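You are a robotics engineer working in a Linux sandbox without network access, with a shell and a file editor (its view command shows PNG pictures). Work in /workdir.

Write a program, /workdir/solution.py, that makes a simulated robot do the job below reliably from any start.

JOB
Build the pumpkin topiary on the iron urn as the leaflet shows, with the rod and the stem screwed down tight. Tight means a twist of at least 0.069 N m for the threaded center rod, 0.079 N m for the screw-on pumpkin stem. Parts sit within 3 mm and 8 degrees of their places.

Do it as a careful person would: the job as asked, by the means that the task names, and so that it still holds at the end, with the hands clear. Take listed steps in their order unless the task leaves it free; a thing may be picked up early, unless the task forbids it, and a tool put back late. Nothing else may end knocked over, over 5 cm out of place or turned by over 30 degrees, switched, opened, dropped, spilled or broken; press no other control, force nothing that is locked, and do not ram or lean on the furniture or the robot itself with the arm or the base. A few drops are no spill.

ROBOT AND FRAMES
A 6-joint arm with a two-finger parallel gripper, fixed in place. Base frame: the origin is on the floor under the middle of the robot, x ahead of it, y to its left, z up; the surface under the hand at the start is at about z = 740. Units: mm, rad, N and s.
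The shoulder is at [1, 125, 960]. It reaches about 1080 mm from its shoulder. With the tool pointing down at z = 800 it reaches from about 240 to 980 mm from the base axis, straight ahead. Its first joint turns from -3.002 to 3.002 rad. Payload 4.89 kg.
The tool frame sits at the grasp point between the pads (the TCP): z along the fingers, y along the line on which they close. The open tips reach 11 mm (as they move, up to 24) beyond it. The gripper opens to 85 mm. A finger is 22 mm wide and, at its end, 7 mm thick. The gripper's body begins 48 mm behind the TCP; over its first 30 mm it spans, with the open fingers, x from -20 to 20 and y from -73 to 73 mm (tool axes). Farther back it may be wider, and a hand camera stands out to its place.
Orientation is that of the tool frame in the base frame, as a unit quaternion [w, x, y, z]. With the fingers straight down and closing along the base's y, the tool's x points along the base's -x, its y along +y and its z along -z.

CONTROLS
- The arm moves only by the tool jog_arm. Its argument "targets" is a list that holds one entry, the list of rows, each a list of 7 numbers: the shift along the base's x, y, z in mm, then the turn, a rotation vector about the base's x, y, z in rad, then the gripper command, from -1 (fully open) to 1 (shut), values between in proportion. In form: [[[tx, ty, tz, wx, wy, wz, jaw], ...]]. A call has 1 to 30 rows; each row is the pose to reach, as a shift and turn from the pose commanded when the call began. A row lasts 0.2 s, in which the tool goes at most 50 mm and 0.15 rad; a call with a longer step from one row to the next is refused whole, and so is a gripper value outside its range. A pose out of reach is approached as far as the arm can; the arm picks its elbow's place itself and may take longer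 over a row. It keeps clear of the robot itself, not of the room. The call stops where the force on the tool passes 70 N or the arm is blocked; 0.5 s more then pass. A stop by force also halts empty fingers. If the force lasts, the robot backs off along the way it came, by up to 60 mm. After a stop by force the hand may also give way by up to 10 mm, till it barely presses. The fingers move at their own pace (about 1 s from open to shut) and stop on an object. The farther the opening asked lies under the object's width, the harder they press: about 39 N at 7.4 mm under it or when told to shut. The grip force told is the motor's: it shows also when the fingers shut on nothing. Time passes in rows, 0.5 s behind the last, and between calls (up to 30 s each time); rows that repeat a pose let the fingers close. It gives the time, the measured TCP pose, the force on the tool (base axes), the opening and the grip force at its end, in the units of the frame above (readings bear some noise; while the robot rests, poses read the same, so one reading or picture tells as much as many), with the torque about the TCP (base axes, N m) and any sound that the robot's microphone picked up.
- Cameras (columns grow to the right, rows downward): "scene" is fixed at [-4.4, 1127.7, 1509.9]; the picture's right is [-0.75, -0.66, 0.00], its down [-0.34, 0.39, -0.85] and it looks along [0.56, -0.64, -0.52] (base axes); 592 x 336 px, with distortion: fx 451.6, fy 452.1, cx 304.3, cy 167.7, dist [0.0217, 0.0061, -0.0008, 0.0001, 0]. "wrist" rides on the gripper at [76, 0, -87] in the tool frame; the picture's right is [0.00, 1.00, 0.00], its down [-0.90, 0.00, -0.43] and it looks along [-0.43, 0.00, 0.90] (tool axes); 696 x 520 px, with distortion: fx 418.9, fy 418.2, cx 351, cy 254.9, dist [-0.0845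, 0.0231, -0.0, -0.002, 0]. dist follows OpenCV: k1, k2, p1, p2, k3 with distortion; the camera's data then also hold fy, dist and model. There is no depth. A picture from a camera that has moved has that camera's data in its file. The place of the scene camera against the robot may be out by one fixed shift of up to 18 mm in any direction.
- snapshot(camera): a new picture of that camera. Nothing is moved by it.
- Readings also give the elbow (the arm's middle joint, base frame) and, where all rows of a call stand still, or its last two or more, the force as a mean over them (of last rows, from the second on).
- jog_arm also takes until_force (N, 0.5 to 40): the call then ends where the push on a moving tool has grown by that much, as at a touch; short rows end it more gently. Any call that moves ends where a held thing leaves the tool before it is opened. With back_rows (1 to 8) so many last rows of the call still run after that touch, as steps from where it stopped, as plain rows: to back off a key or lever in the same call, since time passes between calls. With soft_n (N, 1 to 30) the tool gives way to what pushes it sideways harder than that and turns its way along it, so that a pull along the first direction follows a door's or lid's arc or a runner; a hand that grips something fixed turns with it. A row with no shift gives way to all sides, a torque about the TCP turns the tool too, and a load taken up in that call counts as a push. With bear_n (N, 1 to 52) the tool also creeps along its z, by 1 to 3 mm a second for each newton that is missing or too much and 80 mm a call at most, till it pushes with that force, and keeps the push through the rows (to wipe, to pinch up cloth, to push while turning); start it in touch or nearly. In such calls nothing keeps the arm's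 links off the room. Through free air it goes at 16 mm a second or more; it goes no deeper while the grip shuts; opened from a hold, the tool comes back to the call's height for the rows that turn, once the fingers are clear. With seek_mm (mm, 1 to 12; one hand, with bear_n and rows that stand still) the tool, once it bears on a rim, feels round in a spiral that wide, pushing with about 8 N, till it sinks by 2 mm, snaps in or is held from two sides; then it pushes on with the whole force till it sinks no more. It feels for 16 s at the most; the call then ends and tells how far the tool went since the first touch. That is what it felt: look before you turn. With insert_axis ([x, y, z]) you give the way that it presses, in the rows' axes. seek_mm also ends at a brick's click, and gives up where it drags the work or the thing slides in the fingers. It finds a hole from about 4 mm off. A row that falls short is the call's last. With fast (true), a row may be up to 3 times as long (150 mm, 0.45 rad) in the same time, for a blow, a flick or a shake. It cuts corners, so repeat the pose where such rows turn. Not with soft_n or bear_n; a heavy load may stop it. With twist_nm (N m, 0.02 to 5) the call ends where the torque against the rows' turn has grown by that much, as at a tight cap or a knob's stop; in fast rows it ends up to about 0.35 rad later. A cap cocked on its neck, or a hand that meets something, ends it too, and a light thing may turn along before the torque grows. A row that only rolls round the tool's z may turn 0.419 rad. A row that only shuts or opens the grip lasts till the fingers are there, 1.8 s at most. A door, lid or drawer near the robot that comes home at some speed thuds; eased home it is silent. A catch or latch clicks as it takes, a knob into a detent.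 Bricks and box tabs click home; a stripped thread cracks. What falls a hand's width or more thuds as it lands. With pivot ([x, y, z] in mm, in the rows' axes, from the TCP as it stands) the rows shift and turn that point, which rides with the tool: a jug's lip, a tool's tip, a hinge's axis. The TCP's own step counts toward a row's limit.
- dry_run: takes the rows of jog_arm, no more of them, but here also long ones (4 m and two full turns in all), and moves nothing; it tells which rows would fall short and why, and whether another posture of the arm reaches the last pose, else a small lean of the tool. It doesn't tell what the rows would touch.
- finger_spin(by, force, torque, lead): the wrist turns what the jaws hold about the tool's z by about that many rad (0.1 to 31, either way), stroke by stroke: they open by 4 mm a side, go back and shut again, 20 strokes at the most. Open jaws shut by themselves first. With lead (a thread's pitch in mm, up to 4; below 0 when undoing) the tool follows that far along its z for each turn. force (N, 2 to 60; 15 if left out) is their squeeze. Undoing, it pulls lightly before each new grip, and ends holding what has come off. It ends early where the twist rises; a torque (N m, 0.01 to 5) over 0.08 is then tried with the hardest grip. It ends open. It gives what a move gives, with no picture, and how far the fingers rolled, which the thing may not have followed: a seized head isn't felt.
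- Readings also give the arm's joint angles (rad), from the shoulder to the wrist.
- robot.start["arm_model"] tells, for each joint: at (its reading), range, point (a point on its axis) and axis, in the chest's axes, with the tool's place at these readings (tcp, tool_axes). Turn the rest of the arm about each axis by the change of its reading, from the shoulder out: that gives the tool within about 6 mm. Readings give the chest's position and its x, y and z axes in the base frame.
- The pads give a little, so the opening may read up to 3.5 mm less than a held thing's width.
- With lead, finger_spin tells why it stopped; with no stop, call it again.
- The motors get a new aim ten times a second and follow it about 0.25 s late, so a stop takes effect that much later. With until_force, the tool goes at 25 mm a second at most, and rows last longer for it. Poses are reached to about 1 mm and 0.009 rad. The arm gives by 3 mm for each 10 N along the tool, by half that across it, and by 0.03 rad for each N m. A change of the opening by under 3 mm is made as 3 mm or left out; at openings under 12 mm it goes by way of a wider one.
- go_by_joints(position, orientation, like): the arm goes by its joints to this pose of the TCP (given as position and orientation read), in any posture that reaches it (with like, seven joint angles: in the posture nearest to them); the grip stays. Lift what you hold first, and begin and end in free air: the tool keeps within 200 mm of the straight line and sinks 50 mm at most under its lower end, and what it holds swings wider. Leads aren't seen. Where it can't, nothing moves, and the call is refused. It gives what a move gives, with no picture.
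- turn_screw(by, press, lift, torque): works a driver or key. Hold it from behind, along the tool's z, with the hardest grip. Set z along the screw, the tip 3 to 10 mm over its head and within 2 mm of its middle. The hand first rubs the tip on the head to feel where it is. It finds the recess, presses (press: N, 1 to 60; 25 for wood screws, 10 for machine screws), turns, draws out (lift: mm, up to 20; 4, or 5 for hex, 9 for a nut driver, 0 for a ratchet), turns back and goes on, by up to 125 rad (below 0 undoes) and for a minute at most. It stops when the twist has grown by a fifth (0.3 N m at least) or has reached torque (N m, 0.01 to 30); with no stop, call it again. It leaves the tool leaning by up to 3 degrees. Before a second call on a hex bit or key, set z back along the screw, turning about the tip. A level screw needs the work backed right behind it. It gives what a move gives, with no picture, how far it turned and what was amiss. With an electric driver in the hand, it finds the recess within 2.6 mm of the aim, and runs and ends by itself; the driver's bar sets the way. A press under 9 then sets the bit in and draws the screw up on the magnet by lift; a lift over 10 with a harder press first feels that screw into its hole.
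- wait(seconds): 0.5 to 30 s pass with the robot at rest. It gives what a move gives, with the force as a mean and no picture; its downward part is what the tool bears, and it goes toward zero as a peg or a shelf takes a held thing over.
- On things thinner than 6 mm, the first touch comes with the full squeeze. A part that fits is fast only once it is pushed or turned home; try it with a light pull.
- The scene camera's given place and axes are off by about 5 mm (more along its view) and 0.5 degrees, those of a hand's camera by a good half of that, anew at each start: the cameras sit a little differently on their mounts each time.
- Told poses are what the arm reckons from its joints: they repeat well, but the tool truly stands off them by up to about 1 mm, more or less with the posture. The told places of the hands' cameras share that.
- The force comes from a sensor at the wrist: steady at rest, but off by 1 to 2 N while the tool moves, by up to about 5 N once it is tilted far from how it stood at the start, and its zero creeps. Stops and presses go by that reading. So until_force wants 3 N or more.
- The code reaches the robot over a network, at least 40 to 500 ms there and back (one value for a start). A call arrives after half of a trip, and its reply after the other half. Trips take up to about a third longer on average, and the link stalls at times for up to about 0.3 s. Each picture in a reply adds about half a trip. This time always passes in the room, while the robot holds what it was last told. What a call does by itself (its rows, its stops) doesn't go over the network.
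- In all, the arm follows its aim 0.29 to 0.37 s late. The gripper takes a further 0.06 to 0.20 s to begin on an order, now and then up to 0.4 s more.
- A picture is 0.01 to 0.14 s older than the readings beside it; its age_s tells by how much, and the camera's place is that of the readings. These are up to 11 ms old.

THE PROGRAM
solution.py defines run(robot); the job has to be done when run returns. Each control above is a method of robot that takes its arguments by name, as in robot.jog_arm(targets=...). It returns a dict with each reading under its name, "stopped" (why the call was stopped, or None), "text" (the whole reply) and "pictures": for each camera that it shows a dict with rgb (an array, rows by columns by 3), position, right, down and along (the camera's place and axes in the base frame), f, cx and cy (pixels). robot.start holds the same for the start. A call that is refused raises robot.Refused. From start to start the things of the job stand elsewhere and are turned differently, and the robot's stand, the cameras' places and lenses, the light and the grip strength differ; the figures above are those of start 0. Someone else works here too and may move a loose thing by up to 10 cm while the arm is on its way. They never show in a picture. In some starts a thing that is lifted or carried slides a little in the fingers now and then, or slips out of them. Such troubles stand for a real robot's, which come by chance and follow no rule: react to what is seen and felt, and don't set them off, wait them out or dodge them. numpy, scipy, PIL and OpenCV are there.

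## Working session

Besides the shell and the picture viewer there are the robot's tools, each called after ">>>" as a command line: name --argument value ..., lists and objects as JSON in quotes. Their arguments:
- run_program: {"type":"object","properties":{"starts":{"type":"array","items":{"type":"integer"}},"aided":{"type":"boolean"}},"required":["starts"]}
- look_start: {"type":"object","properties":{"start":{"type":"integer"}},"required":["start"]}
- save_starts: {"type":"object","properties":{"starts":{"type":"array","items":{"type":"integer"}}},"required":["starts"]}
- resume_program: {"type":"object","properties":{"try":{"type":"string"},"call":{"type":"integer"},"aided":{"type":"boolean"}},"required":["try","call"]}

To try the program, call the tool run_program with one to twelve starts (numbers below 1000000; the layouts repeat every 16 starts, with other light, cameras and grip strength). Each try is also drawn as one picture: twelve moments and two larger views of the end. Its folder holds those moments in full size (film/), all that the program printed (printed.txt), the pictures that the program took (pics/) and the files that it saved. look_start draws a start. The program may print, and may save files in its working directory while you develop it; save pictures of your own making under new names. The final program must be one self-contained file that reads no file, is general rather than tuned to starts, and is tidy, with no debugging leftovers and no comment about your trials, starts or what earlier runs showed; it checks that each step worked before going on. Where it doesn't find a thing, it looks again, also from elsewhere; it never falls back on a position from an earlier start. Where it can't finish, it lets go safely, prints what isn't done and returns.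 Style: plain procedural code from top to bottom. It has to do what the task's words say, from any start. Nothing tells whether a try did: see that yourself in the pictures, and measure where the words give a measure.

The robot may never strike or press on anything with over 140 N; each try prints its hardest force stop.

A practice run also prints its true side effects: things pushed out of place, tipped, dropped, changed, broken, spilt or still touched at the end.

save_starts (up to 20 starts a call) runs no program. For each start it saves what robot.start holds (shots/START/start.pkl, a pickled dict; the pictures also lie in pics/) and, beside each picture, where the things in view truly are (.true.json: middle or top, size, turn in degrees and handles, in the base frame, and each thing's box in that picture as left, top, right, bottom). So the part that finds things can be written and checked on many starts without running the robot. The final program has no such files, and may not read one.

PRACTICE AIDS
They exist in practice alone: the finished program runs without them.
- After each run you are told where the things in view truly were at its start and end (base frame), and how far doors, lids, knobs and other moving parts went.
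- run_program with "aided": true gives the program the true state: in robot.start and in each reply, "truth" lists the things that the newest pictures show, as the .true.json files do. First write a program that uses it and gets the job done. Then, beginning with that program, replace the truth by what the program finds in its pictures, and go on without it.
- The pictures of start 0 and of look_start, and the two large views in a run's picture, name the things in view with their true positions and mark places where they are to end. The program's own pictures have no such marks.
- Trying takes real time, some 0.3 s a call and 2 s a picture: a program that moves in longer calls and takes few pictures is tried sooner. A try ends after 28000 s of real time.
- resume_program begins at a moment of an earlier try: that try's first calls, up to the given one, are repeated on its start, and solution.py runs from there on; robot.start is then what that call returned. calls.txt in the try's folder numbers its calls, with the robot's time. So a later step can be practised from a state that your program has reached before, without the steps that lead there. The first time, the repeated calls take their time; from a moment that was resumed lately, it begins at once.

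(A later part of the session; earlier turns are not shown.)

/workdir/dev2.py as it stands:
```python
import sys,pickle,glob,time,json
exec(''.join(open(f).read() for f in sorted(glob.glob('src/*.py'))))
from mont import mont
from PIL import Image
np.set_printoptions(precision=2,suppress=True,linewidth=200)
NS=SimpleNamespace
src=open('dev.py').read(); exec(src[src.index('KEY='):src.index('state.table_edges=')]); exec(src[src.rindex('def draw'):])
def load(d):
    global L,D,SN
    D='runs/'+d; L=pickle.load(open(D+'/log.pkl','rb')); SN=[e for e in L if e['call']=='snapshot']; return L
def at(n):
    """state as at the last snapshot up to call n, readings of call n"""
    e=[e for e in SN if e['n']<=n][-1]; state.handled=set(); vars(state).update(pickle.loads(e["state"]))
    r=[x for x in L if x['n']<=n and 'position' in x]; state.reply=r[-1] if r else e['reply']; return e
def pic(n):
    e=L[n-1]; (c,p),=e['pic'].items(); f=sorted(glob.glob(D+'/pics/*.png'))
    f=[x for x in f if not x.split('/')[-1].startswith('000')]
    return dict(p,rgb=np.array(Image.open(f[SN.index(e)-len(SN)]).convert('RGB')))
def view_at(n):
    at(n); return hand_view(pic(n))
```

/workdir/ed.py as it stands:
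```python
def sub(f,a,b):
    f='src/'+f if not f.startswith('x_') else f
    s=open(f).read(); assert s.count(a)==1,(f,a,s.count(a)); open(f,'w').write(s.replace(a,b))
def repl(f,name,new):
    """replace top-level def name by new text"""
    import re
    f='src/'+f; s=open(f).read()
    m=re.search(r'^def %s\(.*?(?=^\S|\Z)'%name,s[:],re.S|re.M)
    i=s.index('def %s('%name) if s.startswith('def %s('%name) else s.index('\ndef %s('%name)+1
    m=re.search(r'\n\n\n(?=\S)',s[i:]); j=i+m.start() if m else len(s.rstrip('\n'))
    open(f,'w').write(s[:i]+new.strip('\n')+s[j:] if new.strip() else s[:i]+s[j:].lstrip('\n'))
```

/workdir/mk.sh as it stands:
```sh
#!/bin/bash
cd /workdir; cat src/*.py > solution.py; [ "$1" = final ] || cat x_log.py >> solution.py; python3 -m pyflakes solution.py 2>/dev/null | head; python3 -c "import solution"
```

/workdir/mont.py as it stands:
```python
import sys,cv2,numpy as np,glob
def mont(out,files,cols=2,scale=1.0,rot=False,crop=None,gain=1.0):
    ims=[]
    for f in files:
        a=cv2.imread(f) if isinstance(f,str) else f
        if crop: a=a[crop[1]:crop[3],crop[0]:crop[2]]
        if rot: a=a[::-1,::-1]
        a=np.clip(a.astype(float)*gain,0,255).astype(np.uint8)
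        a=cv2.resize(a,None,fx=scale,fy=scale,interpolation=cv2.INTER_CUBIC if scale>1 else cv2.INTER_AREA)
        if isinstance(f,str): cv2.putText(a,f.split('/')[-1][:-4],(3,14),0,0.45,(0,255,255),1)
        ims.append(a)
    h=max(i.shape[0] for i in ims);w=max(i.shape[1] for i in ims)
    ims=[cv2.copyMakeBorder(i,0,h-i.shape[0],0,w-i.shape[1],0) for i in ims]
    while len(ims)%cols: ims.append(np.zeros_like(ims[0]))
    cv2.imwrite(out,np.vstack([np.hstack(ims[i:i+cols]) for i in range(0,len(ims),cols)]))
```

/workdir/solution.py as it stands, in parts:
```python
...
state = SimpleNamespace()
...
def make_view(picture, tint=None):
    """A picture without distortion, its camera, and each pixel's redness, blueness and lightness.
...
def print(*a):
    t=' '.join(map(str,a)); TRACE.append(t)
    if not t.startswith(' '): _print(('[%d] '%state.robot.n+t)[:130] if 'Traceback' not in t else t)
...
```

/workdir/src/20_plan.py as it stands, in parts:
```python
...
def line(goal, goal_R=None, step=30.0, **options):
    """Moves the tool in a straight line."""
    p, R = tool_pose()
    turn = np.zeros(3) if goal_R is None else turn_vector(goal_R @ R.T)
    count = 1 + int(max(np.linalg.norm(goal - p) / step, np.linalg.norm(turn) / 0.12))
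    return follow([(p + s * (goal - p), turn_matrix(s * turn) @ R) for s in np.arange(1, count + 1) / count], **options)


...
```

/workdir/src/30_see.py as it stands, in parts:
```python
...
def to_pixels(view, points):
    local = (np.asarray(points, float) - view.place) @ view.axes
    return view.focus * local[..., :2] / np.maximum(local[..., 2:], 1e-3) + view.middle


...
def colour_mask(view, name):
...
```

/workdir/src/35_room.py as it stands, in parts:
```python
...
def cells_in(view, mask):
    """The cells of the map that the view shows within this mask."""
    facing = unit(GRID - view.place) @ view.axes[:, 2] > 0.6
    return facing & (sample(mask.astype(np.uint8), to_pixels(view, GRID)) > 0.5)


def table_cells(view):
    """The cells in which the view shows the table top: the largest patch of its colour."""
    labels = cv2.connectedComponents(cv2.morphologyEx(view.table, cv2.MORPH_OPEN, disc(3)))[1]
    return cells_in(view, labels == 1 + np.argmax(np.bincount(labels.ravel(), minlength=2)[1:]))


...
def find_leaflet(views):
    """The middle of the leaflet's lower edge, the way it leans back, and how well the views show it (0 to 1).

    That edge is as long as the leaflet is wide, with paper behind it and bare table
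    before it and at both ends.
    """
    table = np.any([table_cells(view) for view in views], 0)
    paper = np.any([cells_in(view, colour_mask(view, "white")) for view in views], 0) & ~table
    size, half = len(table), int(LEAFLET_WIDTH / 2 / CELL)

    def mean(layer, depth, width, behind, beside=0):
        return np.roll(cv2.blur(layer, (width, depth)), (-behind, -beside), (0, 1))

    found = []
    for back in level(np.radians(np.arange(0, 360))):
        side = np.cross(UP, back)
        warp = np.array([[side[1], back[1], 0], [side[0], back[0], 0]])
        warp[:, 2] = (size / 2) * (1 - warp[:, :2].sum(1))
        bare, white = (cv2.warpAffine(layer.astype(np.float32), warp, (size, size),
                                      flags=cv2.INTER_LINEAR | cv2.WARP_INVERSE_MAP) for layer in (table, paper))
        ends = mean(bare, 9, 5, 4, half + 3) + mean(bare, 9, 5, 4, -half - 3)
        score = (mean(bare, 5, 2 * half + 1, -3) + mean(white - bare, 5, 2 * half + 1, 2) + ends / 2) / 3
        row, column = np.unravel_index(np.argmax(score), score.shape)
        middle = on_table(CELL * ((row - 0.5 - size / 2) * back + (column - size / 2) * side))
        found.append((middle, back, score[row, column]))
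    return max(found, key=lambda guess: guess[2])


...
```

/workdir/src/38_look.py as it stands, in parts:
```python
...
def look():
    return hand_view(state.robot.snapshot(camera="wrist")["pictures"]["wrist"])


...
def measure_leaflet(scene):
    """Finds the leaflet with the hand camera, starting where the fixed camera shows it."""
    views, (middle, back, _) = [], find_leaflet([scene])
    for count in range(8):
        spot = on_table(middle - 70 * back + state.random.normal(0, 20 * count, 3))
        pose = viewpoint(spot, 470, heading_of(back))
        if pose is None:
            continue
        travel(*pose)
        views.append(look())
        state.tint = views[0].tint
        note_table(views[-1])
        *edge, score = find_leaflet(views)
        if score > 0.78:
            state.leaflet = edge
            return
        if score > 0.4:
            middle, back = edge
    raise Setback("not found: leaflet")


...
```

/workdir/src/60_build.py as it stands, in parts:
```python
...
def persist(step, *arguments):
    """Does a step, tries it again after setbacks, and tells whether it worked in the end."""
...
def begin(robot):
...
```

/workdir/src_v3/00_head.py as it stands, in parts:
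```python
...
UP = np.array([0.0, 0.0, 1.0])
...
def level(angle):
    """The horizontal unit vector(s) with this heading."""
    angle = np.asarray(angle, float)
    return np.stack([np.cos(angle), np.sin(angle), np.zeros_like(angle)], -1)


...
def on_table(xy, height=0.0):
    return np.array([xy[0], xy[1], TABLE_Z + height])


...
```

>>> run_program --starts '[63,62,48,25,82,76,83,84,85,86,87,88]' --aided true

```text
start 63: the program ran to its end; ended at 1 s after 1 calls; force stops 0; side effects: none; picture: runs/037_start63/film.png
truly, at the start (base frame, mm): cast iron urn middle [760.0, 383.0, 780.0], turned 101.0 degrees; large orange stacking pumpkin middle [670.0, 661.0, 762.0], turned 110.0 degrees; green leaf collar middle [786.0, 131.0, 744.0], turned 143.0 degrees; medium white stacking pumpkin middle [650.0, 288.0, 759.0], turned -19.0 degrees; red leaf collar middle [548.0, 459.0, 744.0], turned 128.0 degrees; small blue stacking pumpkin middle [735.0, 524.0, 756.0], turned 100.0 degrees; threaded center rod middle [761.0, 250.0, 815.0], turned -121.0 degrees; screw-on pumpkin stem middle [653.0, 214.0, 750.0], turned -93.0 degrees
truly, at the end (base frame, mm): cast iron urn middle [760.0, 383.0, 780.0], turned 101.0 degrees; large orange stacking pumpkin middle [670.0, 661.0, 762.0], turned 110.0 degrees; green leaf collar middle [786.0, 131.0, 744.0], turned 143.0 degrees; medium white stacking pumpkin middle [650.0, 288.0, 759.0], turned -19.0 degrees; red leaf collar middle [548.0, 459.0, 744.0], turned 128.0 degrees; small blue stacking pumpkin middle [735.0, 524.0, 756.0], turned 100.0 degrees; threaded center rod middle [761.0, 250.0, 815.0], turned -121.0 degrees; screw-on pumpkin stem middle [653.0, 214.0, 750.0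], turned -93.0 degrees
Traceback (most recent call last):
  File "solution.py", line 1871, in run
    try: _run(Spy(robot))
         ~~~~^^^^^^^^^^^^
  File "solution.py", line 1883, in _run
    begin(robot); persist(survey)
                  ~~~~~~~^^^^^^^^
  File "solution.py", line 1777, in persist
    if attempt(step, *arguments):
       ~~~~~~~^^^^^^^^^^^^^^^^^^
  File "solution.py", line 1767, in attempt
    step(*arguments)
    ~~~~^^^^^^^^^^^^
  File "solution.py", line 1846, in g
    try: r=f(*a,**k)
           ~^^^^^^^^
  File "solution.py", line 1018, in survey
    measure_leaflet(view)
    ~~~~~~~~~~~~~~~^^^^^^
  File "solution.py", line 995, in measure_leaflet
    views, (middle, back, _) = [], find_leaflet([scene])
                                   ~~~~~~~~~~~~^^^^^^^^^
  File "solution.py", line 1878, in find_leaflet
    m,b,s=_fl(views); t=[t for t in (state.robot.truth or [])+state.robot.start['truth'] if 'leaflet' in t['name']][0]
                        ~~~~~~~~~~~~~~~~~~~~~~~~~~~~~~~~~~~~~~~~~~~~~~~~~~~~~~~~~~~~~~~~~~~~~~~~~~~~~~~~~~~~~~~~~~~^^^
IndexError: list index out of range

start 62: the program ran to its end; ended at 0 s after 1 calls; force stops 0; side effects: none; picture: runs/037_start62/film.png
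truly, at the start (base frame, mm): cast iron urn middle [660.0, 498.0, 780.0], turned 26.0 degrees; large orange stacking pumpkin middle [634.0, 627.0, 762.0], turned -145.0 degrees; green leaf collar middle [583.0, 271.0, 744.0], turned 88.0 degrees; medium white stacking pumpkin middle [663.0, 381.0, 759.0], turned 46.0 degrees; red leaf collar middle [787.0, 576.0, 744.0], turned 80.0 degrees; small blue stacking pumpkin middle [681.0, 306.0, 756.0], turned -172.0 degrees; threaded center rod middle [786.0, 274.0, 815.0], turned -123.0 degrees; screw-on pumpkin stem middle [579.0, 360.0, 750.0], turned -124.0 degrees
truly, at the end (base frame, mm): cast iron urn middle [660.0, 498.0, 780.0], turned 26.0 degrees; large orange stacking pumpkin middle [634.0, 627.0, 762.0], turned -145.0 degrees; green leaf collar middle [583.0, 271.0, 744.0], turned 88.0 degrees; medium white stacking pumpkin middle [663.0, 381.0, 759.0], turned 46.0 degrees; red leaf collar middle [787.0, 576.0, 744.0], turned 80.0 degrees; small blue stacking pumpkin middle [681.0, 306.0, 756.0], turned -172.0 degrees; threaded center rod middle [786.0, 274.0, 815.0], turned -123.0 degrees; screw-on pumpkin stem middle [579.0, 360.0, 750.0], turned -124.0 degrees
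Traceback (most recent call last):
  File "solution.py", line 1871, in run
    try: _run(Spy(robot))
         ~~~~^^^^^^^^^^^^
  File "solution.py", line 1883, in _run
    begin(robot); persist(survey)
                  ~~~~~~~^^^^^^^^
  File "solution.py", line 1777, in persist
    if attempt(step, *arguments):
       ~~~~~~~^^^^^^^^^^^^^^^^^^
  File "solution.py", line 1767, in attempt
    step(*arguments)
    ~~~~^^^^^^^^^^^^
  File "solution.py", line 1846, in g
    try: r=f(*a,**k)
           ~^^^^^^^^
  File "solution.py", line 1018, in survey
    measure_leaflet(view)
    ~~~~~~~~~~~~~~~^^^^^^
  File "solution.py", line 995, in measure_leaflet
    views, (middle, back, _) = [], find_leaflet([scene])
                                   ~~~~~~~~~~~~^^^^^^^^^
  File "solution.py", line 1878, in find_leaflet
    m,b,s=_fl(views); t=[t for t in (state.robot.truth or [])+state.robot.start['truth'] if 'leaflet' in t['name']][0]
                        ~~~~~~~~~~~~~~~~~~~~~~~~~~~~~~~~~~~~~~~~~~~~~~~~~~~~~~~~~~~~~~~~~~~~~~~~~~~~~~~~~~~~~~~~~~~^^^
IndexError: list index out of range

start 48: the program ran to its end; ended at 0 s after 1 calls; force stops 0; side effects: none; picture: runs/037_start48/film.png
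truly, at the start (base frame, mm): cast iron urn middle [655.0, 389.0, 780.0], turned 179.0 degrees; large orange stacking pumpkin middle [715.0, 553.0, 762.0], turned -163.0 degrees; green leaf collar middle [711.0, 74.0, 744.0], turned -53.0 degrees; medium white stacking pumpkin middle [854.0, 77.0, 759.0], turned 33.0 degrees; red leaf collar middle [816.0, 498.0, 744.0], turned -83.0 degrees; small blue stacking pumpkin middle [687.0, 664.0, 756.0], turned -15.0 degrees; threaded center rod middle [739.0, 191.0, 815.0], turned -96.0 degrees; screw-on pumpkin stem middle [563.0, 254.0, 750.0], turned -100.0 degrees; rod holder middle [739.0, 191.0, 757.0], turned -96.0 degrees
truly, at the end (base frame, mm): cast iron urn middle [655.0, 389.0, 780.0], turned 179.0 degrees; large orange stacking pumpkin middle [715.0, 553.0, 762.0], turned -163.0 degrees; green leaf collar middle [711.0, 74.0, 744.0], turned -53.0 degrees; medium white stacking pumpkin middle [854.0, 77.0, 759.0], turned 33.0 degrees; red leaf collar middle [816.0, 498.0, 744.0], turned -83.0 degrees; small blue stacking pumpkin middle [687.0, 664.0, 756.0], turned -15.0 degrees; threaded center rod middle [739.0, 191.0, 815.0], turned -96.0 degrees; screw-on pumpkin stem middle [563.0, 254.0, 750.0], turned -100.0 degrees; rod holder middle [739.0, 191.0, 757.0], turned -96.0 degrees
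Traceback (most recent call last):
  File "solution.py", line 1871, in run
    try: _run(Spy(robot))
         ~~~~^^^^^^^^^^^^
  File "solution.py", line 1883, in _run
    begin(robot); persist(survey)
                  ~~~~~~~^^^^^^^^
  File "solution.py", line 1777, in persist
    if attempt(step, *arguments):
       ~~~~~~~^^^^^^^^^^^^^^^^^^
  File "solution.py", line 1767, in attempt
    step(*arguments)
    ~~~~^^^^^^^^^^^^
  File "solution.py", line 1846, in g
    try: r=f(*a,**k)
           ~^^^^^^^^
  File "solution.py", line 1018, in survey
    measure_leaflet(view)
    ~~~~~~~~~~~~~~~^^^^^^
  File "solution.py", line 995, in measure_leaflet
    views, (middle, back, _) = [], find_leaflet([scene])
                                   ~~~~~~~~~~~~^^^^^^^^^
  File "solution.py", line 1878, in find_leaflet
    m,b,s=_fl(views); t=[t for t in (state.robot.truth or [])+state.robot.start['truth'] if 'leaflet' in t['name']][0]
                        ~~~~~~~~~~~~~~~~~~~~~~~~~~~~~~~~~~~~~~~~~~~~~~~~~~~~~~~~~~~~~~~~~~~~~~~~~~~~~~~~~~~~~~~~~~~^^^
IndexError: list index out of range

start 25: the program ran to its end; ended at 1 s after 1 calls; force stops 0; side effects: none; picture: runs/037_start25/film.png
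truly, at the start (base frame, mm): cast iron urn middle [755.0, 549.0, 780.0], turned 85.0 degrees; large orange stacking pumpkin middle [866.0, 630.0, 762.0], turned 122.0 degrees; green leaf collar middle [734.0, 342.0, 744.0], turned -99.0 degrees; medium white stacking pumpkin middle [906.0, 399.0, 759.0], turned -149.0 degrees; red leaf collar middle [615.0, 614.0, 744.0], turned -62.0 degrees; small blue stacking pumpkin middle [561.0, 469.0, 756.0], turned 22.0 degrees; threaded center rod middle [869.0, 283.0, 815.0], turned -65.0 degrees; screw-on pumpkin stem middle [618.0, 348.0, 750.0], turned -154.0 degrees
truly, at the end (base frame, mm): cast iron urn middle [755.0, 549.0, 780.0], turned 85.0 degrees; large orange stacking pumpkin middle [866.0, 630.0, 762.0], turned 122.0 degrees; green leaf collar middle [734.0, 342.0, 744.0], turned -99.0 degrees; medium white stacking pumpkin middle [906.0, 399.0, 759.0], turned -149.0 degrees; red leaf collar middle [615.0, 614.0, 744.0], turned -62.0 degrees; small blue stacking pumpkin middle [561.0, 469.0, 756.0], turned 22.0 degrees; threaded center rod middle [869.0, 283.0, 815.0], turned -65.0 degrees; screw-on pumpkin stem middle [618.0, 348.0, 750.0], turned -154.0 degrees
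Traceback (most recent call last):
  File "solution.py", line 1871, in run
    try: _run(Spy(robot))
         ~~~~^^^^^^^^^^^^
  File "solution.py", line 1883, in _run
    begin(robot); persist(survey)
                  ~~~~~~~^^^^^^^^
  File "solution.py", line 1777, in persist
    if attempt(step, *arguments):
       ~~~~~~~^^^^^^^^^^^^^^^^^^
  File "solution.py", line 1767, in attempt
    step(*arguments)
    ~~~~^^^^^^^^^^^^
  File "solution.py", line 1846, in g
    try: r=f(*a,**k)
           ~^^^^^^^^
  File "solution.py", line 1018, in survey
    measure_leaflet(view)
    ~~~~~~~~~~~~~~~^^^^^^
  File "solution.py", line 995, in measure_leaflet
    views, (middle, back, _) = [], find_leaflet([scene])
                                   ~~~~~~~~~~~~^^^^^^^^^
  File "solution.py", line 1878, in find_leaflet
    m,b,s=_fl(views); t=[t for t in (state.robot.truth or [])+state.robot.start['truth'] if 'leaflet' in t['name']][0]
                        ~~~~~~~~~~~~~~~~~~~~~~~~~~~~~~~~~~~~~~~~~~~~~~~~~~~~~~~~~~~~~~~~~~~~~~~~~~~~~~~~~~~~~~~~~~~^^^
IndexError: list index out of range

start 82: the program ran to its end; ended at 0 s after 1 calls; force stops 0; side effects: none; picture: runs/037_start82/film.png
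truly, at the start (base frame, mm): cast iron urn middle [719.0, -323.0, 780.0], turned 177.0 degrees; large orange stacking pumpkin middle [922.0, -162.0, 762.0], turned 139.0 degrees; green leaf collar middle [494.0, -523.0, 744.0], turned 52.0 degrees; medium white stacking pumpkin middle [668.0, -624.0, 759.0], turned 42.0 degrees; red leaf collar middle [575.0, -260.0, 744.0], turned -127.0 degrees; small blue stacking pumpkin middle [658.0, -185.0, 756.0], turned -99.0 degrees; threaded center rod middle [673.0, -466.0, 815.0], turned -136.0 degrees; screw-on pumpkin stem middle [509.0, -400.0, 750.0], turned 0.0 degrees; rod holder middle [673.0, -466.0, 757.0], turned -136.0 degrees
truly, at the end (base frame, mm): cast iron urn middle [719.0, -323.0, 780.0], turned 177.0 degrees; large orange stacking pumpkin middle [922.0, -162.0, 762.0], turned 139.0 degrees; green leaf collar middle [494.0, -523.0, 744.0], turned 52.0 degrees; medium white stacking pumpkin middle [668.0, -624.0, 759.0], turned 42.0 degrees; red leaf collar middle [575.0, -260.0, 744.0], turned -127.0 degrees; small blue stacking pumpkin middle [658.0, -185.0, 756.0], turned -99.0 degrees; threaded center rod middle [673.0, -466.0, 815.0], turned -136.0 degrees; screw-on pumpkin stem middle [509.0, -400.0, 750.0], turned 0.0 degrees; rod holder middle [673.0, -466.0, 757.0], turned -136.0 degrees
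Traceback (most recent call last):
  File "solution.py", line 1871, in run
    try: _run(Spy(robot))
         ~~~~^^^^^^^^^^^^
  File "solution.py", line 1883, in _run
    begin(robot); persist(survey)
                  ~~~~~~~^^^^^^^^
  File "solution.py", line 1777, in persist
    if attempt(step, *arguments):
       ~~~~~~~^^^^^^^^^^^^^^^^^^
  File "solution.py", line 1767, in attempt
    step(*arguments)
    ~~~~^^^^^^^^^^^^
  File "solution.py", line 1846, in g
    try: r=f(*a,**k)
           ~^^^^^^^^
  File "solution.py", line 1018, in survey
    measure_leaflet(view)
    ~~~~~~~~~~~~~~~^^^^^^
  File "solution.py", line 995, in measure_leaflet
    views, (middle, back, _) = [], find_leaflet([scene])
                                   ~~~~~~~~~~~~^^^^^^^^^
  File "solution.py", line 1878, in find_leaflet
    m,b,s=_fl(views); t=[t for t in (state.robot.truth or [])+state.robot.start['truth'] if 'leaflet' in t['name']][0]
                        ~~~~~~~~~~~~~~~~~~~~~~~~~~~~~~~~~~~~~~~~~~~~~~~~~~~~~~~~~~~~~~~~~~~~~~~~~~~~~~~~~~~~~~~~~~~^^^
IndexError: list index out of range

start 76: the program ran to its end; ended at 0 s after 1 calls; force stops 0; side effects: none; picture: runs/037_start76/film.png
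truly, at the start (base frame, mm): cast iron urn middle [404.0, -724.0, 780.0], turned -73.0 degrees; large orange stacking pumpkin middle [697.0, -721.0, 762.0], turned 175.0 degrees; green leaf collar middle [294.0, -498.0, 744.0], turned 95.0 degrees; medium white stacking pumpkin middle [85.0, -828.0, 759.0], turned -103.0 degrees; red leaf collar middle [502.0, -601.0, 744.0], turned -44.0 degrees; small blue stacking pumpkin middle [531.0, -813.0, 756.0], turned 150.0 degrees; threaded center rod middle [214.0, -758.0, 815.0], turned -151.0 degrees; screw-on pumpkin stem middle [387.0, -606.0, 750.0], turned 165.0 degrees; rod holder middle [214.0, -758.0, 757.0], turned -151.0 degrees
truly, at the end (base frame, mm): cast iron urn middle [404.0, -724.0, 780.0], turned -73.0 degrees; large orange stacking pumpkin middle [697.0, -721.0, 762.0], turned 175.0 degrees; green leaf collar middle [294.0, -498.0, 744.0], turned 95.0 degrees; medium white stacking pumpkin middle [85.0, -828.0, 759.0], turned -103.0 degrees; red leaf collar middle [502.0, -601.0, 744.0], turned -44.0 degrees; small blue stacking pumpkin middle [531.0, -813.0, 756.0], turned 150.0 degrees; threaded center rod middle [214.0, -758.0, 815.0], turned -151.0 degrees; screw-on pumpkin stem middle [387.0, -606.0, 750.0], turned 165.0 degrees; rod holder middle [214.0, -758.0, 757.0], turned -151.0 degrees
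Traceback (most recent call last):
  File "solution.py", line 1871, in run
    try: _run(Spy(robot))
         ~~~~^^^^^^^^^^^^
  File "solution.py", line 1883, in _run
    begin(robot); persist(survey)
                  ~~~~~~~^^^^^^^^
  File "solution.py", line 1777, in persist
    if attempt(step, *arguments):
       ~~~~~~~^^^^^^^^^^^^^^^^^^
  File "solution.py", line 1767, in attempt
    step(*arguments)
    ~~~~^^^^^^^^^^^^
  File "solution.py", line 1846, in g
    try: r=f(*a,**k)
           ~^^^^^^^^
  File "solution.py", line 1018, in survey
    measure_leaflet(view)
    ~~~~~~~~~~~~~~~^^^^^^
  File "solution.py", line 995, in measure_leaflet
    views, (middle, back, _) = [], find_leaflet([scene])
                                   ~~~~~~~~~~~~^^^^^^^^^
  File "solution.py", line 1878, in find_leaflet
    m,b,s=_fl(views); t=[t for t in (state.robot.truth or [])+state.robot.start['truth'] if 'leaflet' in t['name']][0]
                        ~~~~~~~~~~~~~~~~~~~~~~~~~~~~~~~~~~~~~~~~~~~~~~~~~~~~~~~~~~~~~~~~~~~~~~~~~~~~~~~~~~~~~~~~~~~^^^
IndexError: list index out of range

start 83: the program ran to its end; ended at 44 s after 22 calls; force stops 0; side effects: none; picture: runs/037_start83/film.png
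truly, at the start (base frame, mm): cast iron urn middle [511.0, 432.0, 780.0], turned -122.0 degrees; large orange stacking pumpkin middle [622.0, 570.0, 762.0], turned -142.0 degrees; green leaf collar middle [637.0, 172.0, 744.0], turned 16.0 degrees; medium white stacking pumpkin middle [548.0, 270.0, 759.0], turned -80.0 degrees; red leaf collar middle [833.0, 620.0, 744.0], turned 35.0 degrees; small blue stacking pumpkin middle [673.0, 387.0, 756.0], turned -108.0 degrees; threaded center rod middle [689.0, 266.0, 815.0], turned -97.0 degrees; screw-on pumpkin stem middle [531.0, 165.0, 750.0], turned -61.0 degrees; rod holder middle [689.0, 266.0, 757.0], turned -97.0 degrees; topiary leaflet middle [925.0, 275.0, 873.0], turned -97.0 degrees
truly, at the end (base frame, mm): cast iron urn middle [511.0, 432.0, 780.0], turned -122.0 degrees; large orange stacking pumpkin middle [622.0, 570.0, 762.0], turned -142.0 degrees; green leaf collar middle [637.0, 172.0, 744.0], turned 16.0 degrees; medium white stacking pumpkin middle [548.0, 270.0, 759.0], turned -80.0 degrees; red leaf collar middle [833.0, 620.0, 744.0], turned 35.0 degrees; small blue stacking pumpkin middle [673.0, 387.0, 756.0], turned -108.0 degrees; threaded center rod middle [689.0, 266.0, 815.0], turned -97.0 degrees; screw-on pumpkin stem middle [531.0, 165.0, 750.0], turned -61.0 degrees; rod holder middle [689.0, 266.0, 757.0], turned -97.0 degrees
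[1] L1 0.83(8,-15,-1.0)
[4] L1 0.74(-9,-19,0.0)
[6] L2 0.74(-9,-19,0.0)
[8] L3 0.75(-9,-14,0.0)
[10] L4 0.76(-9,5,0.0)
[12] L5 0.76(-9,5,0.0)
[14] L6 0.78(-9,5,0.0)
[16] L7 0.83(-9,0,0.0)

start 84: the program ran to its end; ended at 0 s after 1 calls; force stops 0; side effects: none; picture: runs/037_start84/film.png
truly, at the start (base frame, mm): cast iron urn middle [524.0, 262.0, 780.0], turned -111.0 degrees; large orange stacking pumpkin middle [633.0, 563.0, 762.0], turned 40.0 degrees; green leaf collar middle [674.0, -2.0, 744.0], turned 133.0 degrees; medium white stacking pumpkin middle [757.0, 286.0, 759.0], turned -68.0 degrees; red leaf collar middle [675.0, 316.0, 744.0], turned 108.0 degrees; small blue stacking pumpkin middle [611.0, 464.0, 756.0], turned -52.0 degrees; threaded center rod middle [752.0, 132.0, 815.0], turned -110.0 degrees; screw-on pumpkin stem middle [605.0, 111.0, 750.0], turned 89.0 degrees
truly, at the end (base frame, mm): cast iron urn middle [524.0, 262.0, 780.0], turned -111.0 degrees; large orange stacking pumpkin middle [633.0, 563.0, 762.0], turned 40.0 degrees; green leaf collar middle [674.0, -2.0, 744.0], turned 133.0 degrees; medium white stacking pumpkin middle [757.0, 286.0, 759.0], turned -68.0 degrees; red leaf collar middle [675.0, 316.0, 744.0], turned 108.0 degrees; small blue stacking pumpkin middle [611.0, 464.0, 756.0], turned -52.0 degrees; threaded center rod middle [752.0, 132.0, 815.0], turned -110.0 degrees; screw-on pumpkin stem middle [605.0, 111.0, 750.0], turned 89.0 degrees
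Traceback (most recent call last):
  File "solution.py", line 1871, in run
    try: _run(Spy(robot))
         ~~~~^^^^^^^^^^^^
  File "solution.py", line 1883, in _run
    begin(robot); persist(survey)
                  ~~~~~~~^^^^^^^^
  File "solution.py", line 1777, in persist
    if attempt(step, *arguments):
       ~~~~~~~^^^^^^^^^^^^^^^^^^
  File "solution.py", line 1767, in attempt
    step(*arguments)
    ~~~~^^^^^^^^^^^^
  File "solution.py", line 1846, in g
    try: r=f(*a,**k)
           ~^^^^^^^^
  File "solution.py", line 1018, in survey
    measure_leaflet(view)
    ~~~~~~~~~~~~~~~^^^^^^
  File "solution.py", line 995, in measure_leaflet
    views, (middle, back, _) = [], find_leaflet([scene])
                                   ~~~~~~~~~~~~^^^^^^^^^
  File "solution.py", line 1878, in find_leaflet
    m,b,s=_fl(views); t=[t for t in (state.robot.truth or [])+state.robot.start['truth'] if 'leaflet' in t['name']][0]
                        ~~~~~~~~~~~~~~~~~~~~~~~~~~~~~~~~~~~~~~~~~~~~~~~~~~~~~~~~~~~~~~~~~~~~~~~~~~~~~~~~~~~~~~~~~~~^^^
IndexError: list index out of range

start 85: the program ran to its end; ended at 0 s after 1 calls; force stops 0; side effects: none; picture: runs/037_start85/film.png
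truly, at the start (base frame, mm): cast iron urn middle [823.0, 343.0, 780.0], turned 171.0 degrees; large orange stacking pumpkin middle [714.0, 529.0, 762.0], turned -99.0 degrees; green leaf collar middle [701.0, 362.0, 744.0], turned -170.0 degrees; medium white stacking pumpkin middle [711.0, 65.0, 759.0], turned -41.0 degrees; red leaf collar middle [638.0, 199.0, 744.0], turned -96.0 degrees; small blue stacking pumpkin middle [728.0, 270.0, 756.0], turned -98.0 degrees; threaded center rod middle [868.0, 174.0, 815.0], turned -91.0 degrees; screw-on pumpkin stem middle [942.0, 240.0, 750.0], turned -77.0 degrees; rod holder middle [868.0, 174.0, 757.0], turned -91.0 degrees
truly, at the end (base frame, mm): cast iron urn middle [823.0, 343.0, 780.0], turned 171.0 degrees; large orange stacking pumpkin middle [714.0, 529.0, 762.0], turned -99.0 degrees; green leaf collar middle [701.0, 362.0, 744.0], turned -170.0 degrees; medium white stacking pumpkin middle [711.0, 65.0, 759.0], turned -41.0 degrees; red leaf collar middle [638.0, 199.0, 744.0], turned -96.0 degrees; small blue stacking pumpkin middle [728.0, 270.0, 756.0], turned -98.0 degrees; threaded center rod middle [868.0, 174.0, 815.0], turned -91.0 degrees; screw-on pumpkin stem middle [942.0, 240.0, 750.0], turned -77.0 degrees; rod holder middle [868.0, 174.0, 757.0], turned -91.0 degrees
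Traceback (most recent call last):
  File "solution.py", line 1871, in run
    try: _run(Spy(robot))
         ~~~~^^^^^^^^^^^^
  File "solution.py", line 1883, in _run
    begin(robot); persist(survey)
                  ~~~~~~~^^^^^^^^
  File "solution.py", line 1777, in persist
    if attempt(step, *arguments):
       ~~~~~~~^^^^^^^^^^^^^^^^^^
  File "solution.py", line 1767, in attempt
    step(*arguments)
    ~~~~^^^^^^^^^^^^
  File "solution.py", line 1846, in g
    try: r=f(*a,**k)
           ~^^^^^^^^
  File "solution.py", line 1018, in survey
    measure_leaflet(view)
    ~~~~~~~~~~~~~~~^^^^^^
  File "solution.py", line 995, in measure_leaflet
    views, (middle, back, _) = [], find_leaflet([scene])
                                   ~~~~~~~~~~~~^^^^^^^^^
  File "solution.py", line 1878, in find_leaflet
    m,b,s=_fl(views); t=[t for t in (state.robot.truth or [])+state.robot.start['truth'] if 'leaflet' in t['name']][0]
                        ~~~~~~~~~~~~~~~~~~~~~~~~~~~~~~~~~~~~~~~~~~~~~~~~~~~~~~~~~~~~~~~~~~~~~~~~~~~~~~~~~~~~~~~~~~~^^^
IndexError: list index out of range

start 86: the program ran to its end; ended at 0 s after 1 calls; force stops 0; side effects: none; picture: runs/037_start86/film.png
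truly, at the start (base frame, mm): cast iron urn middle [731.0, 350.0, 780.0], turned -70.0 degrees; large orange stacking pumpkin middle [838.0, 493.0, 762.0], turned -175.0 degrees; green leaf collar middle [802.0, -8.0, 744.0], turned 21.0 degrees; medium white stacking pumpkin middle [617.0, 219.0, 759.0], turned 131.0 degrees; red leaf collar middle [743.0, 499.0, 744.0], turned -34.0 degrees; small blue stacking pumpkin middle [653.0, 472.0, 756.0], turned 163.0 degrees; threaded center rod middle [713.0, 92.0, 815.0], turned -111.0 degrees; screw-on pumpkin stem middle [853.0, 320.0, 750.0], turned 21.0 degrees
truly, at the end (base frame, mm): cast iron urn middle [731.0, 350.0, 780.0], turned -70.0 degrees; large orange stacking pumpkin middle [838.0, 493.0, 762.0], turned -175.0 degrees; green leaf collar middle [802.0, -8.0, 744.0], turned 21.0 degrees; medium white stacking pumpkin middle [617.0, 219.0, 759.0], turned 131.0 degrees; red leaf collar middle [743.0, 499.0, 744.0], turned -34.0 degrees; small blue stacking pumpkin middle [653.0, 472.0, 756.0], turned 163.0 degrees; threaded center rod middle [713.0, 92.0, 815.0], turned -111.0 degrees; screw-on pumpkin stem middle [853.0, 320.0, 750.0], turned 21.0 degrees
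Traceback (most recent call last):
  File "solution.py", line 1871, in run
    try: _run(Spy(robot))
         ~~~~^^^^^^^^^^^^
  File "solution.py", line 1883, in _run
    begin(robot); persist(survey)
                  ~~~~~~~^^^^^^^^
  File "solution.py", line 1777, in persist
    if attempt(step, *arguments):
       ~~~~~~~^^^^^^^^^^^^^^^^^^
  File "solution.py", line 1767, in attempt
    step(*arguments)
    ~~~~^^^^^^^^^^^^
  File "solution.py", line 1846, in g
    try: r=f(*a,**k)
           ~^^^^^^^^
  File "solution.py", line 1018, in survey
    measure_leaflet(view)
    ~~~~~~~~~~~~~~~^^^^^^
  File "solution.py", line 995, in measure_leaflet
    views, (middle, back, _) = [], find_leaflet([scene])
                                   ~~~~~~~~~~~~^^^^^^^^^
  File "solution.py", line 1878, in find_leaflet
    m,b,s=_fl(views); t=[t for t in (state.robot.truth or [])+state.robot.start['truth'] if 'leaflet' in t['name']][0]
                        ~~~~~~~~~~~~~~~~~~~~~~~~~~~~~~~~~~~~~~~~~~~~~~~~~~~~~~~~~~~~~~~~~~~~~~~~~~~~~~~~~~~~~~~~~~~^^^
IndexError: list index out of range

start 87: the program ran to its end; ended at 0 s after 1 calls; force stops 0; side effects: none; picture: runs/037_start87/film.png
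truly, at the start (base frame, mm): cast iron urn middle [647.0, 196.0, 780.0], turned -159.0 degrees; large orange stacking pumpkin middle [811.0, 337.0, 762.0], turned -76.0 degrees; green leaf collar middle [640.0, 379.0, 744.0], turned 10.0 degrees; medium white stacking pumpkin middle [819.0, 573.0, 759.0], turned -123.0 degrees; red leaf collar middle [866.0, 433.0, 744.0], turned -138.0 degrees; small blue stacking pumpkin middle [710.0, 596.0, 756.0], turned 115.0 degrees; threaded center rod middle [803.0, 190.0, 815.0], turned -83.0 degrees; screw-on pumpkin stem middle [897.0, 349.0, 750.0], turned 22.0 degrees
truly, at the end (base frame, mm): cast iron urn middle [647.0, 196.0, 780.0], turned -159.0 degrees; large orange stacking pumpkin middle [811.0, 337.0, 762.0], turned -76.0 degrees; green leaf collar middle [640.0, 379.0, 744.0], turned 10.0 degrees; medium white stacking pumpkin middle [819.0, 573.0, 759.0], turned -123.0 degrees; red leaf collar middle [866.0, 433.0, 744.0], turned -138.0 degrees; small blue stacking pumpkin middle [710.0, 596.0, 756.0], turned 115.0 degrees; threaded center rod middle [803.0, 190.0, 815.0], turned -83.0 degrees; screw-on pumpkin stem middle [897.0, 349.0, 750.0], turned 22.0 degrees
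Traceback (most recent call last):
  File "solution.py", line 1871, in run
    try: _run(Spy(robot))
         ~~~~^^^^^^^^^^^^
  File "solution.py", line 1883, in _run
    begin(robot); persist(survey)
                  ~~~~~~~^^^^^^^^
  File "solution.py", line 1777, in persist
    if attempt(step, *arguments):
       ~~~~~~~^^^^^^^^^^^^^^^^^^
  File "solution.py", line 1767, in attempt
    step(*arguments)
    ~~~~^^^^^^^^^^^^
  File "solution.py", line 1846, in g
    try: r=f(*a,**k)
           ~^^^^^^^^
  File "solution.py", line 1018, in survey
    measure_leaflet(view)
    ~~~~~~~~~~~~~~~^^^^^^
  File "solution.py", line 995, in measure_leaflet
    views, (middle, back, _) = [], find_leaflet([scene])
                                   ~~~~~~~~~~~~^^^^^^^^^
  File "solution.py", line 1878, in find_leaflet
    m,b,s=_fl(views); t=[t for t in (state.robot.truth or [])+state.robot.start['truth'] if 'leaflet' in t['name']][0]
                        ~~~~~~~~~~~~~~~~~~~~~~~~~~~~~~~~~~~~~~~~~~~~~~~~~~~~~~~~~~~~~~~~~~~~~~~~~~~~~~~~~~~~~~~~~~~^^^
IndexError: list index out of range

start 88: the program ran to its end; ended at 0 s after 1 calls; force stops 0; side effects: none; picture: runs/037_start88/film.png
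truly, at the start (base frame, mm): cast iron urn middle [541.0, 303.0, 780.0], turned -65.0 degrees; large orange stacking pumpkin middle [857.0, 665.0, 762.0], turned 163.0 degrees; green leaf collar middle [491.0, 181.0, 744.0], turned 110.0 degrees; medium white stacking pumpkin middle [706.0, 130.0, 759.0], turned -18.0 degrees; red leaf collar middle [748.0, 607.0, 744.0], turned 128.0 degrees; small blue stacking pumpkin middle [566.0, 428.0, 756.0], turned 65.0 degrees; threaded center rod middle [800.0, 388.0, 815.0], turned -101.0 degrees; screw-on pumpkin stem middle [800.0, 238.0, 750.0], turned 94.0 degrees
truly, at the end (base frame, mm): cast iron urn middle [541.0, 303.0, 780.0], turned -65.0 degrees; large orange stacking pumpkin middle [857.0, 665.0, 762.0], turned 163.0 degrees; green leaf collar middle [491.0, 181.0, 744.0], turned 110.0 degrees; medium white stacking pumpkin middle [706.0, 130.0, 759.0], turned -18.0 degrees; red leaf collar middle [748.0, 607.0, 744.0], turned 128.0 degrees; small blue stacking pumpkin middle [566.0, 428.0, 756.0], turned 65.0 degrees; threaded center rod middle [800.0, 388.0, 815.0], turned -101.0 degrees; screw-on pumpkin stem middle [800.0, 238.0, 750.0], turned 94.0 degrees
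Traceback (most recent call last):
  File "solution.py", line 1871, in run
    try: _run(Spy(robot))
         ~~~~^^^^^^^^^^^^
  File "solution.py", line 1883, in _run
    begin(robot); persist(survey)
                  ~~~~~~~^^^^^^^^
  File "solution.py", line 1777, in persist
    if attempt(step, *arguments):
       ~~~~~~~^^^^^^^^^^^^^^^^^^
  File "solution.py", line 1767, in attempt
    step(*arguments)
    ~~~~^^^^^^^^^^^^
  File "solution.py", line 1846, in g
    try: r=f(*a,**k)
           ~^^^^^^^^
  File "solution.py", line 1018, in survey
    measure_leaflet(view)
    ~~~~~~~~~~~~~~~^^^^^^
  File "solution.py", line 995, in measure_leaflet
    views, (middle, back, _) = [], find_leaflet([scene])
                                   ~~~~~~~~~~~~^^^^^^^^^
  File "solution.py", line 1878, in find_leaflet
    m,b,s=_fl(views); t=[t for t in (state.robot.truth or [])+state.robot.start['truth'] if 'leaflet' in t['name']][0]
                        ~~~~~~~~~~~~~~~~~~~~~~~~~~~~~~~~~~~~~~~~~~~~~~~~~~~~~~~~~~~~~~~~~~~~~~~~~~~~~~~~~~~~~~~~~~~^^^
IndexError: list index out of range
```

```bash
cd /workdir && cat > x_leaf.py <<'E'

def _run(robot):
    begin(robot); persist(survey); look()
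E
cat > /tmp/a.py <<'E'
exec(open('dev2.py').read())
load('037_start83'); v=view_at(4)
T=table_cells(v); P=cells_in(v,colour_mask(v,'white'))
m,b,s=find_leaflet([v]); t=[t for e in L for t in e.get('truth') or [] if 'leaflet' in t['name']][0]; tb=level(np.radians(t['yaw']+90))
im=v.rgb.astype(np.uint8).copy(); im2=im.copy(); im2[v.table>0]=(60,120,60); im2[colour_mask(v,'white')>0]=(255,255,255)
for mm,bb,col in ((m,b,(255,0,0)),(on_table(t['centre'])-96.5*tb,tb,(0,0,255))):
    a,c=[to_pixels(v,mm+s*210*np.cross(UP,bb)).round().astype(int).tolist() for s in (-1,1)]
    for i in (im,im2): cv2.line(i,tuple(a),tuple(c),col,1)
Image.fromarray(np.hstack([im,im2])).save('v/a.png')
E
python3 /tmp/a.py
```

```text
(no output)
```

View /workdir/v/a.png

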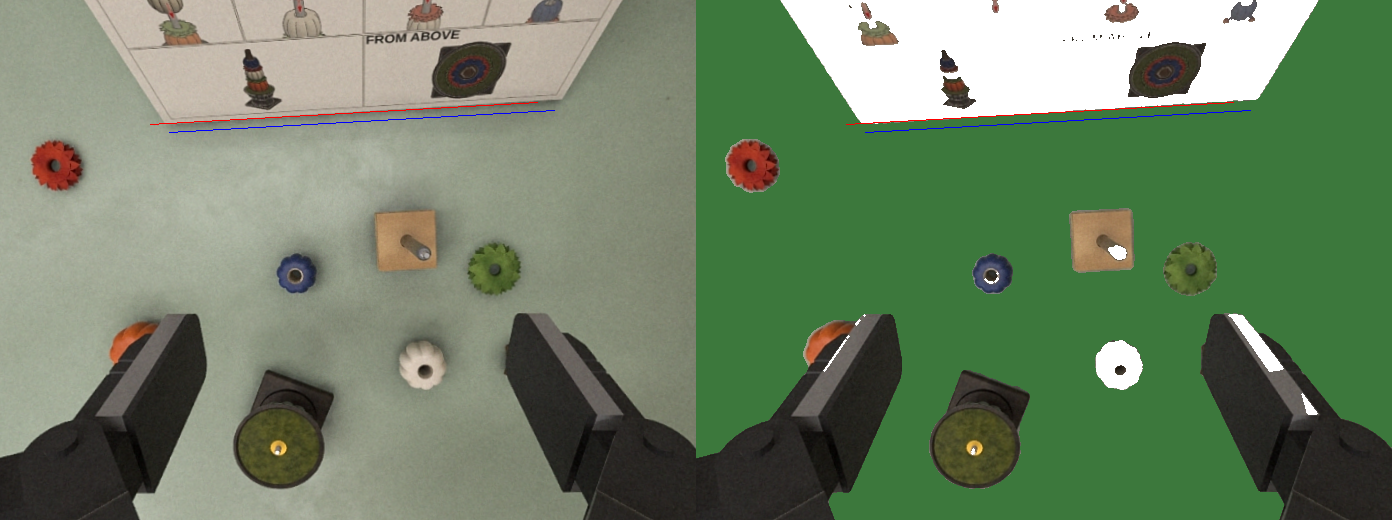

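```bash
cd /workdir && cat > /tmp/e.py <<'E'
from ed import *
sub('35_room.py','''        ends = mean(bare, 9, 5, 4, half + 3) + mean(bare, 9, 5, 4, -half - 3)
''','''        ends = mean(bare, 3, 7, 1, half + 5) + mean(bare, 3, 7, 1, -half - 5)
''')
E
PYTHONPATH=. python3 /tmp/e.py; cat > t_leaf.py <<'E'
exec(open('dev2.py').read())
from multiprocessing import Pool
def job(d):
    load(d[5:]); t=[t for e in L for t in e.get('truth') or [] if 'leaflet' in t['name']]
    if not t:
        k=int(d.split('start')[1])%16
        for f in sorted(glob.glob('runs/03*/log.pkl')):
            if int(f.split('start')[1].split('/')[0])%16==k:
                t=[t for e in pickle.load(open(f,'rb')) for t in e.get('truth') or [] if 'leaflet' in t['name']]
                if t: break
    t=t[0]; tb=level(np.radians(t['yaw']+90)); state.handled=set(); out=[]
    for e in SN:
        if 'scene' in e['pic'] or 'measure_leaflet' in e['stack']:
            m,b,s=find_leaflet([make_view(pic(e['n'])) if 'scene' in e['pic'] else view_at(e['n'])]); off=np.array(t['centre'])-m
            out.append('%.2f(%d,%d,%d)'%(s,off@tb-96.5,off@np.cross(UP,tb),round(np.degrees(np.arctan2(np.cross(tb,b)[2],tb@b)))))
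    return d.split('start')[1]+': '+' '.join(out)+' views %d'%len(SN)
with Pool(2) as P: print('\n'.join(P.map(job,sorted(sum([glob.glob(a) for a in sys.argv[1:]],[])))))
E
python3 t_leaf.py runs/037_start83; ./mk.sh && cat x_leaf.py >> solution.py
```

```text
83: 0.94(8,-10,-1) 0.90(-9,0,0) 0.89(-9,0,0) 0.88(-9,5,0) 0.90(-9,0,0) 0.67(565,-8,-170) 0.90(-9,0,0) 0.86(-6,0,-1) views 11
```

```bash
cd /workdir && cat > /tmp/e.py <<'E'
from ed import *
sub('38_look.py','''        if score > 0.4:
            middle, back = edge
''','')
sub('38_look.py','''    for count in range(8):
        spot = on_table(middle - 70 * back + state.random.normal(0, 20 * count, 3))''','''    for count in range(5):
        spot = on_table(middle - 70 * back + state.random.normal(0, 40 * count, 3))''')
E
PYTHONPATH=. python3 /tmp/e.py; sed -n '/^def measure_leaflet/,/^def calibrate/p' src/38_look.py; ./mk.sh && cat x_leaf.py >> solution.py
```

```text
def measure_leaflet(scene):
    """Finds the leaflet with the hand camera, starting where the fixed camera shows it."""
    views, (middle, back, _) = [], find_leaflet([scene])
    for count in range(5):
        spot = on_table(middle - 70 * back + state.random.normal(0, 40 * count, 3))
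        pose = viewpoint(spot, 470, heading_of(back))
        if pose is None:
            continue
        travel(*pose)
        views.append(look())
        state.tint = views[0].tint
        note_table(views[-1])
        *edge, score = find_leaflet(views)
        if score > 0.78:
            state.leaflet = edge
            return
    raise Setback("not found: leaflet")


def survey():
    """Maps the table and finds the leaflet and all things."""
    view = scene_view()
    note_table(view)
    measure_leaflet(view)
    hints = hints_in(view)
    search(list(SIZE), np.median(list(hints.values()), 0) if hints else state.leaflet[0])


def calibrate():
```

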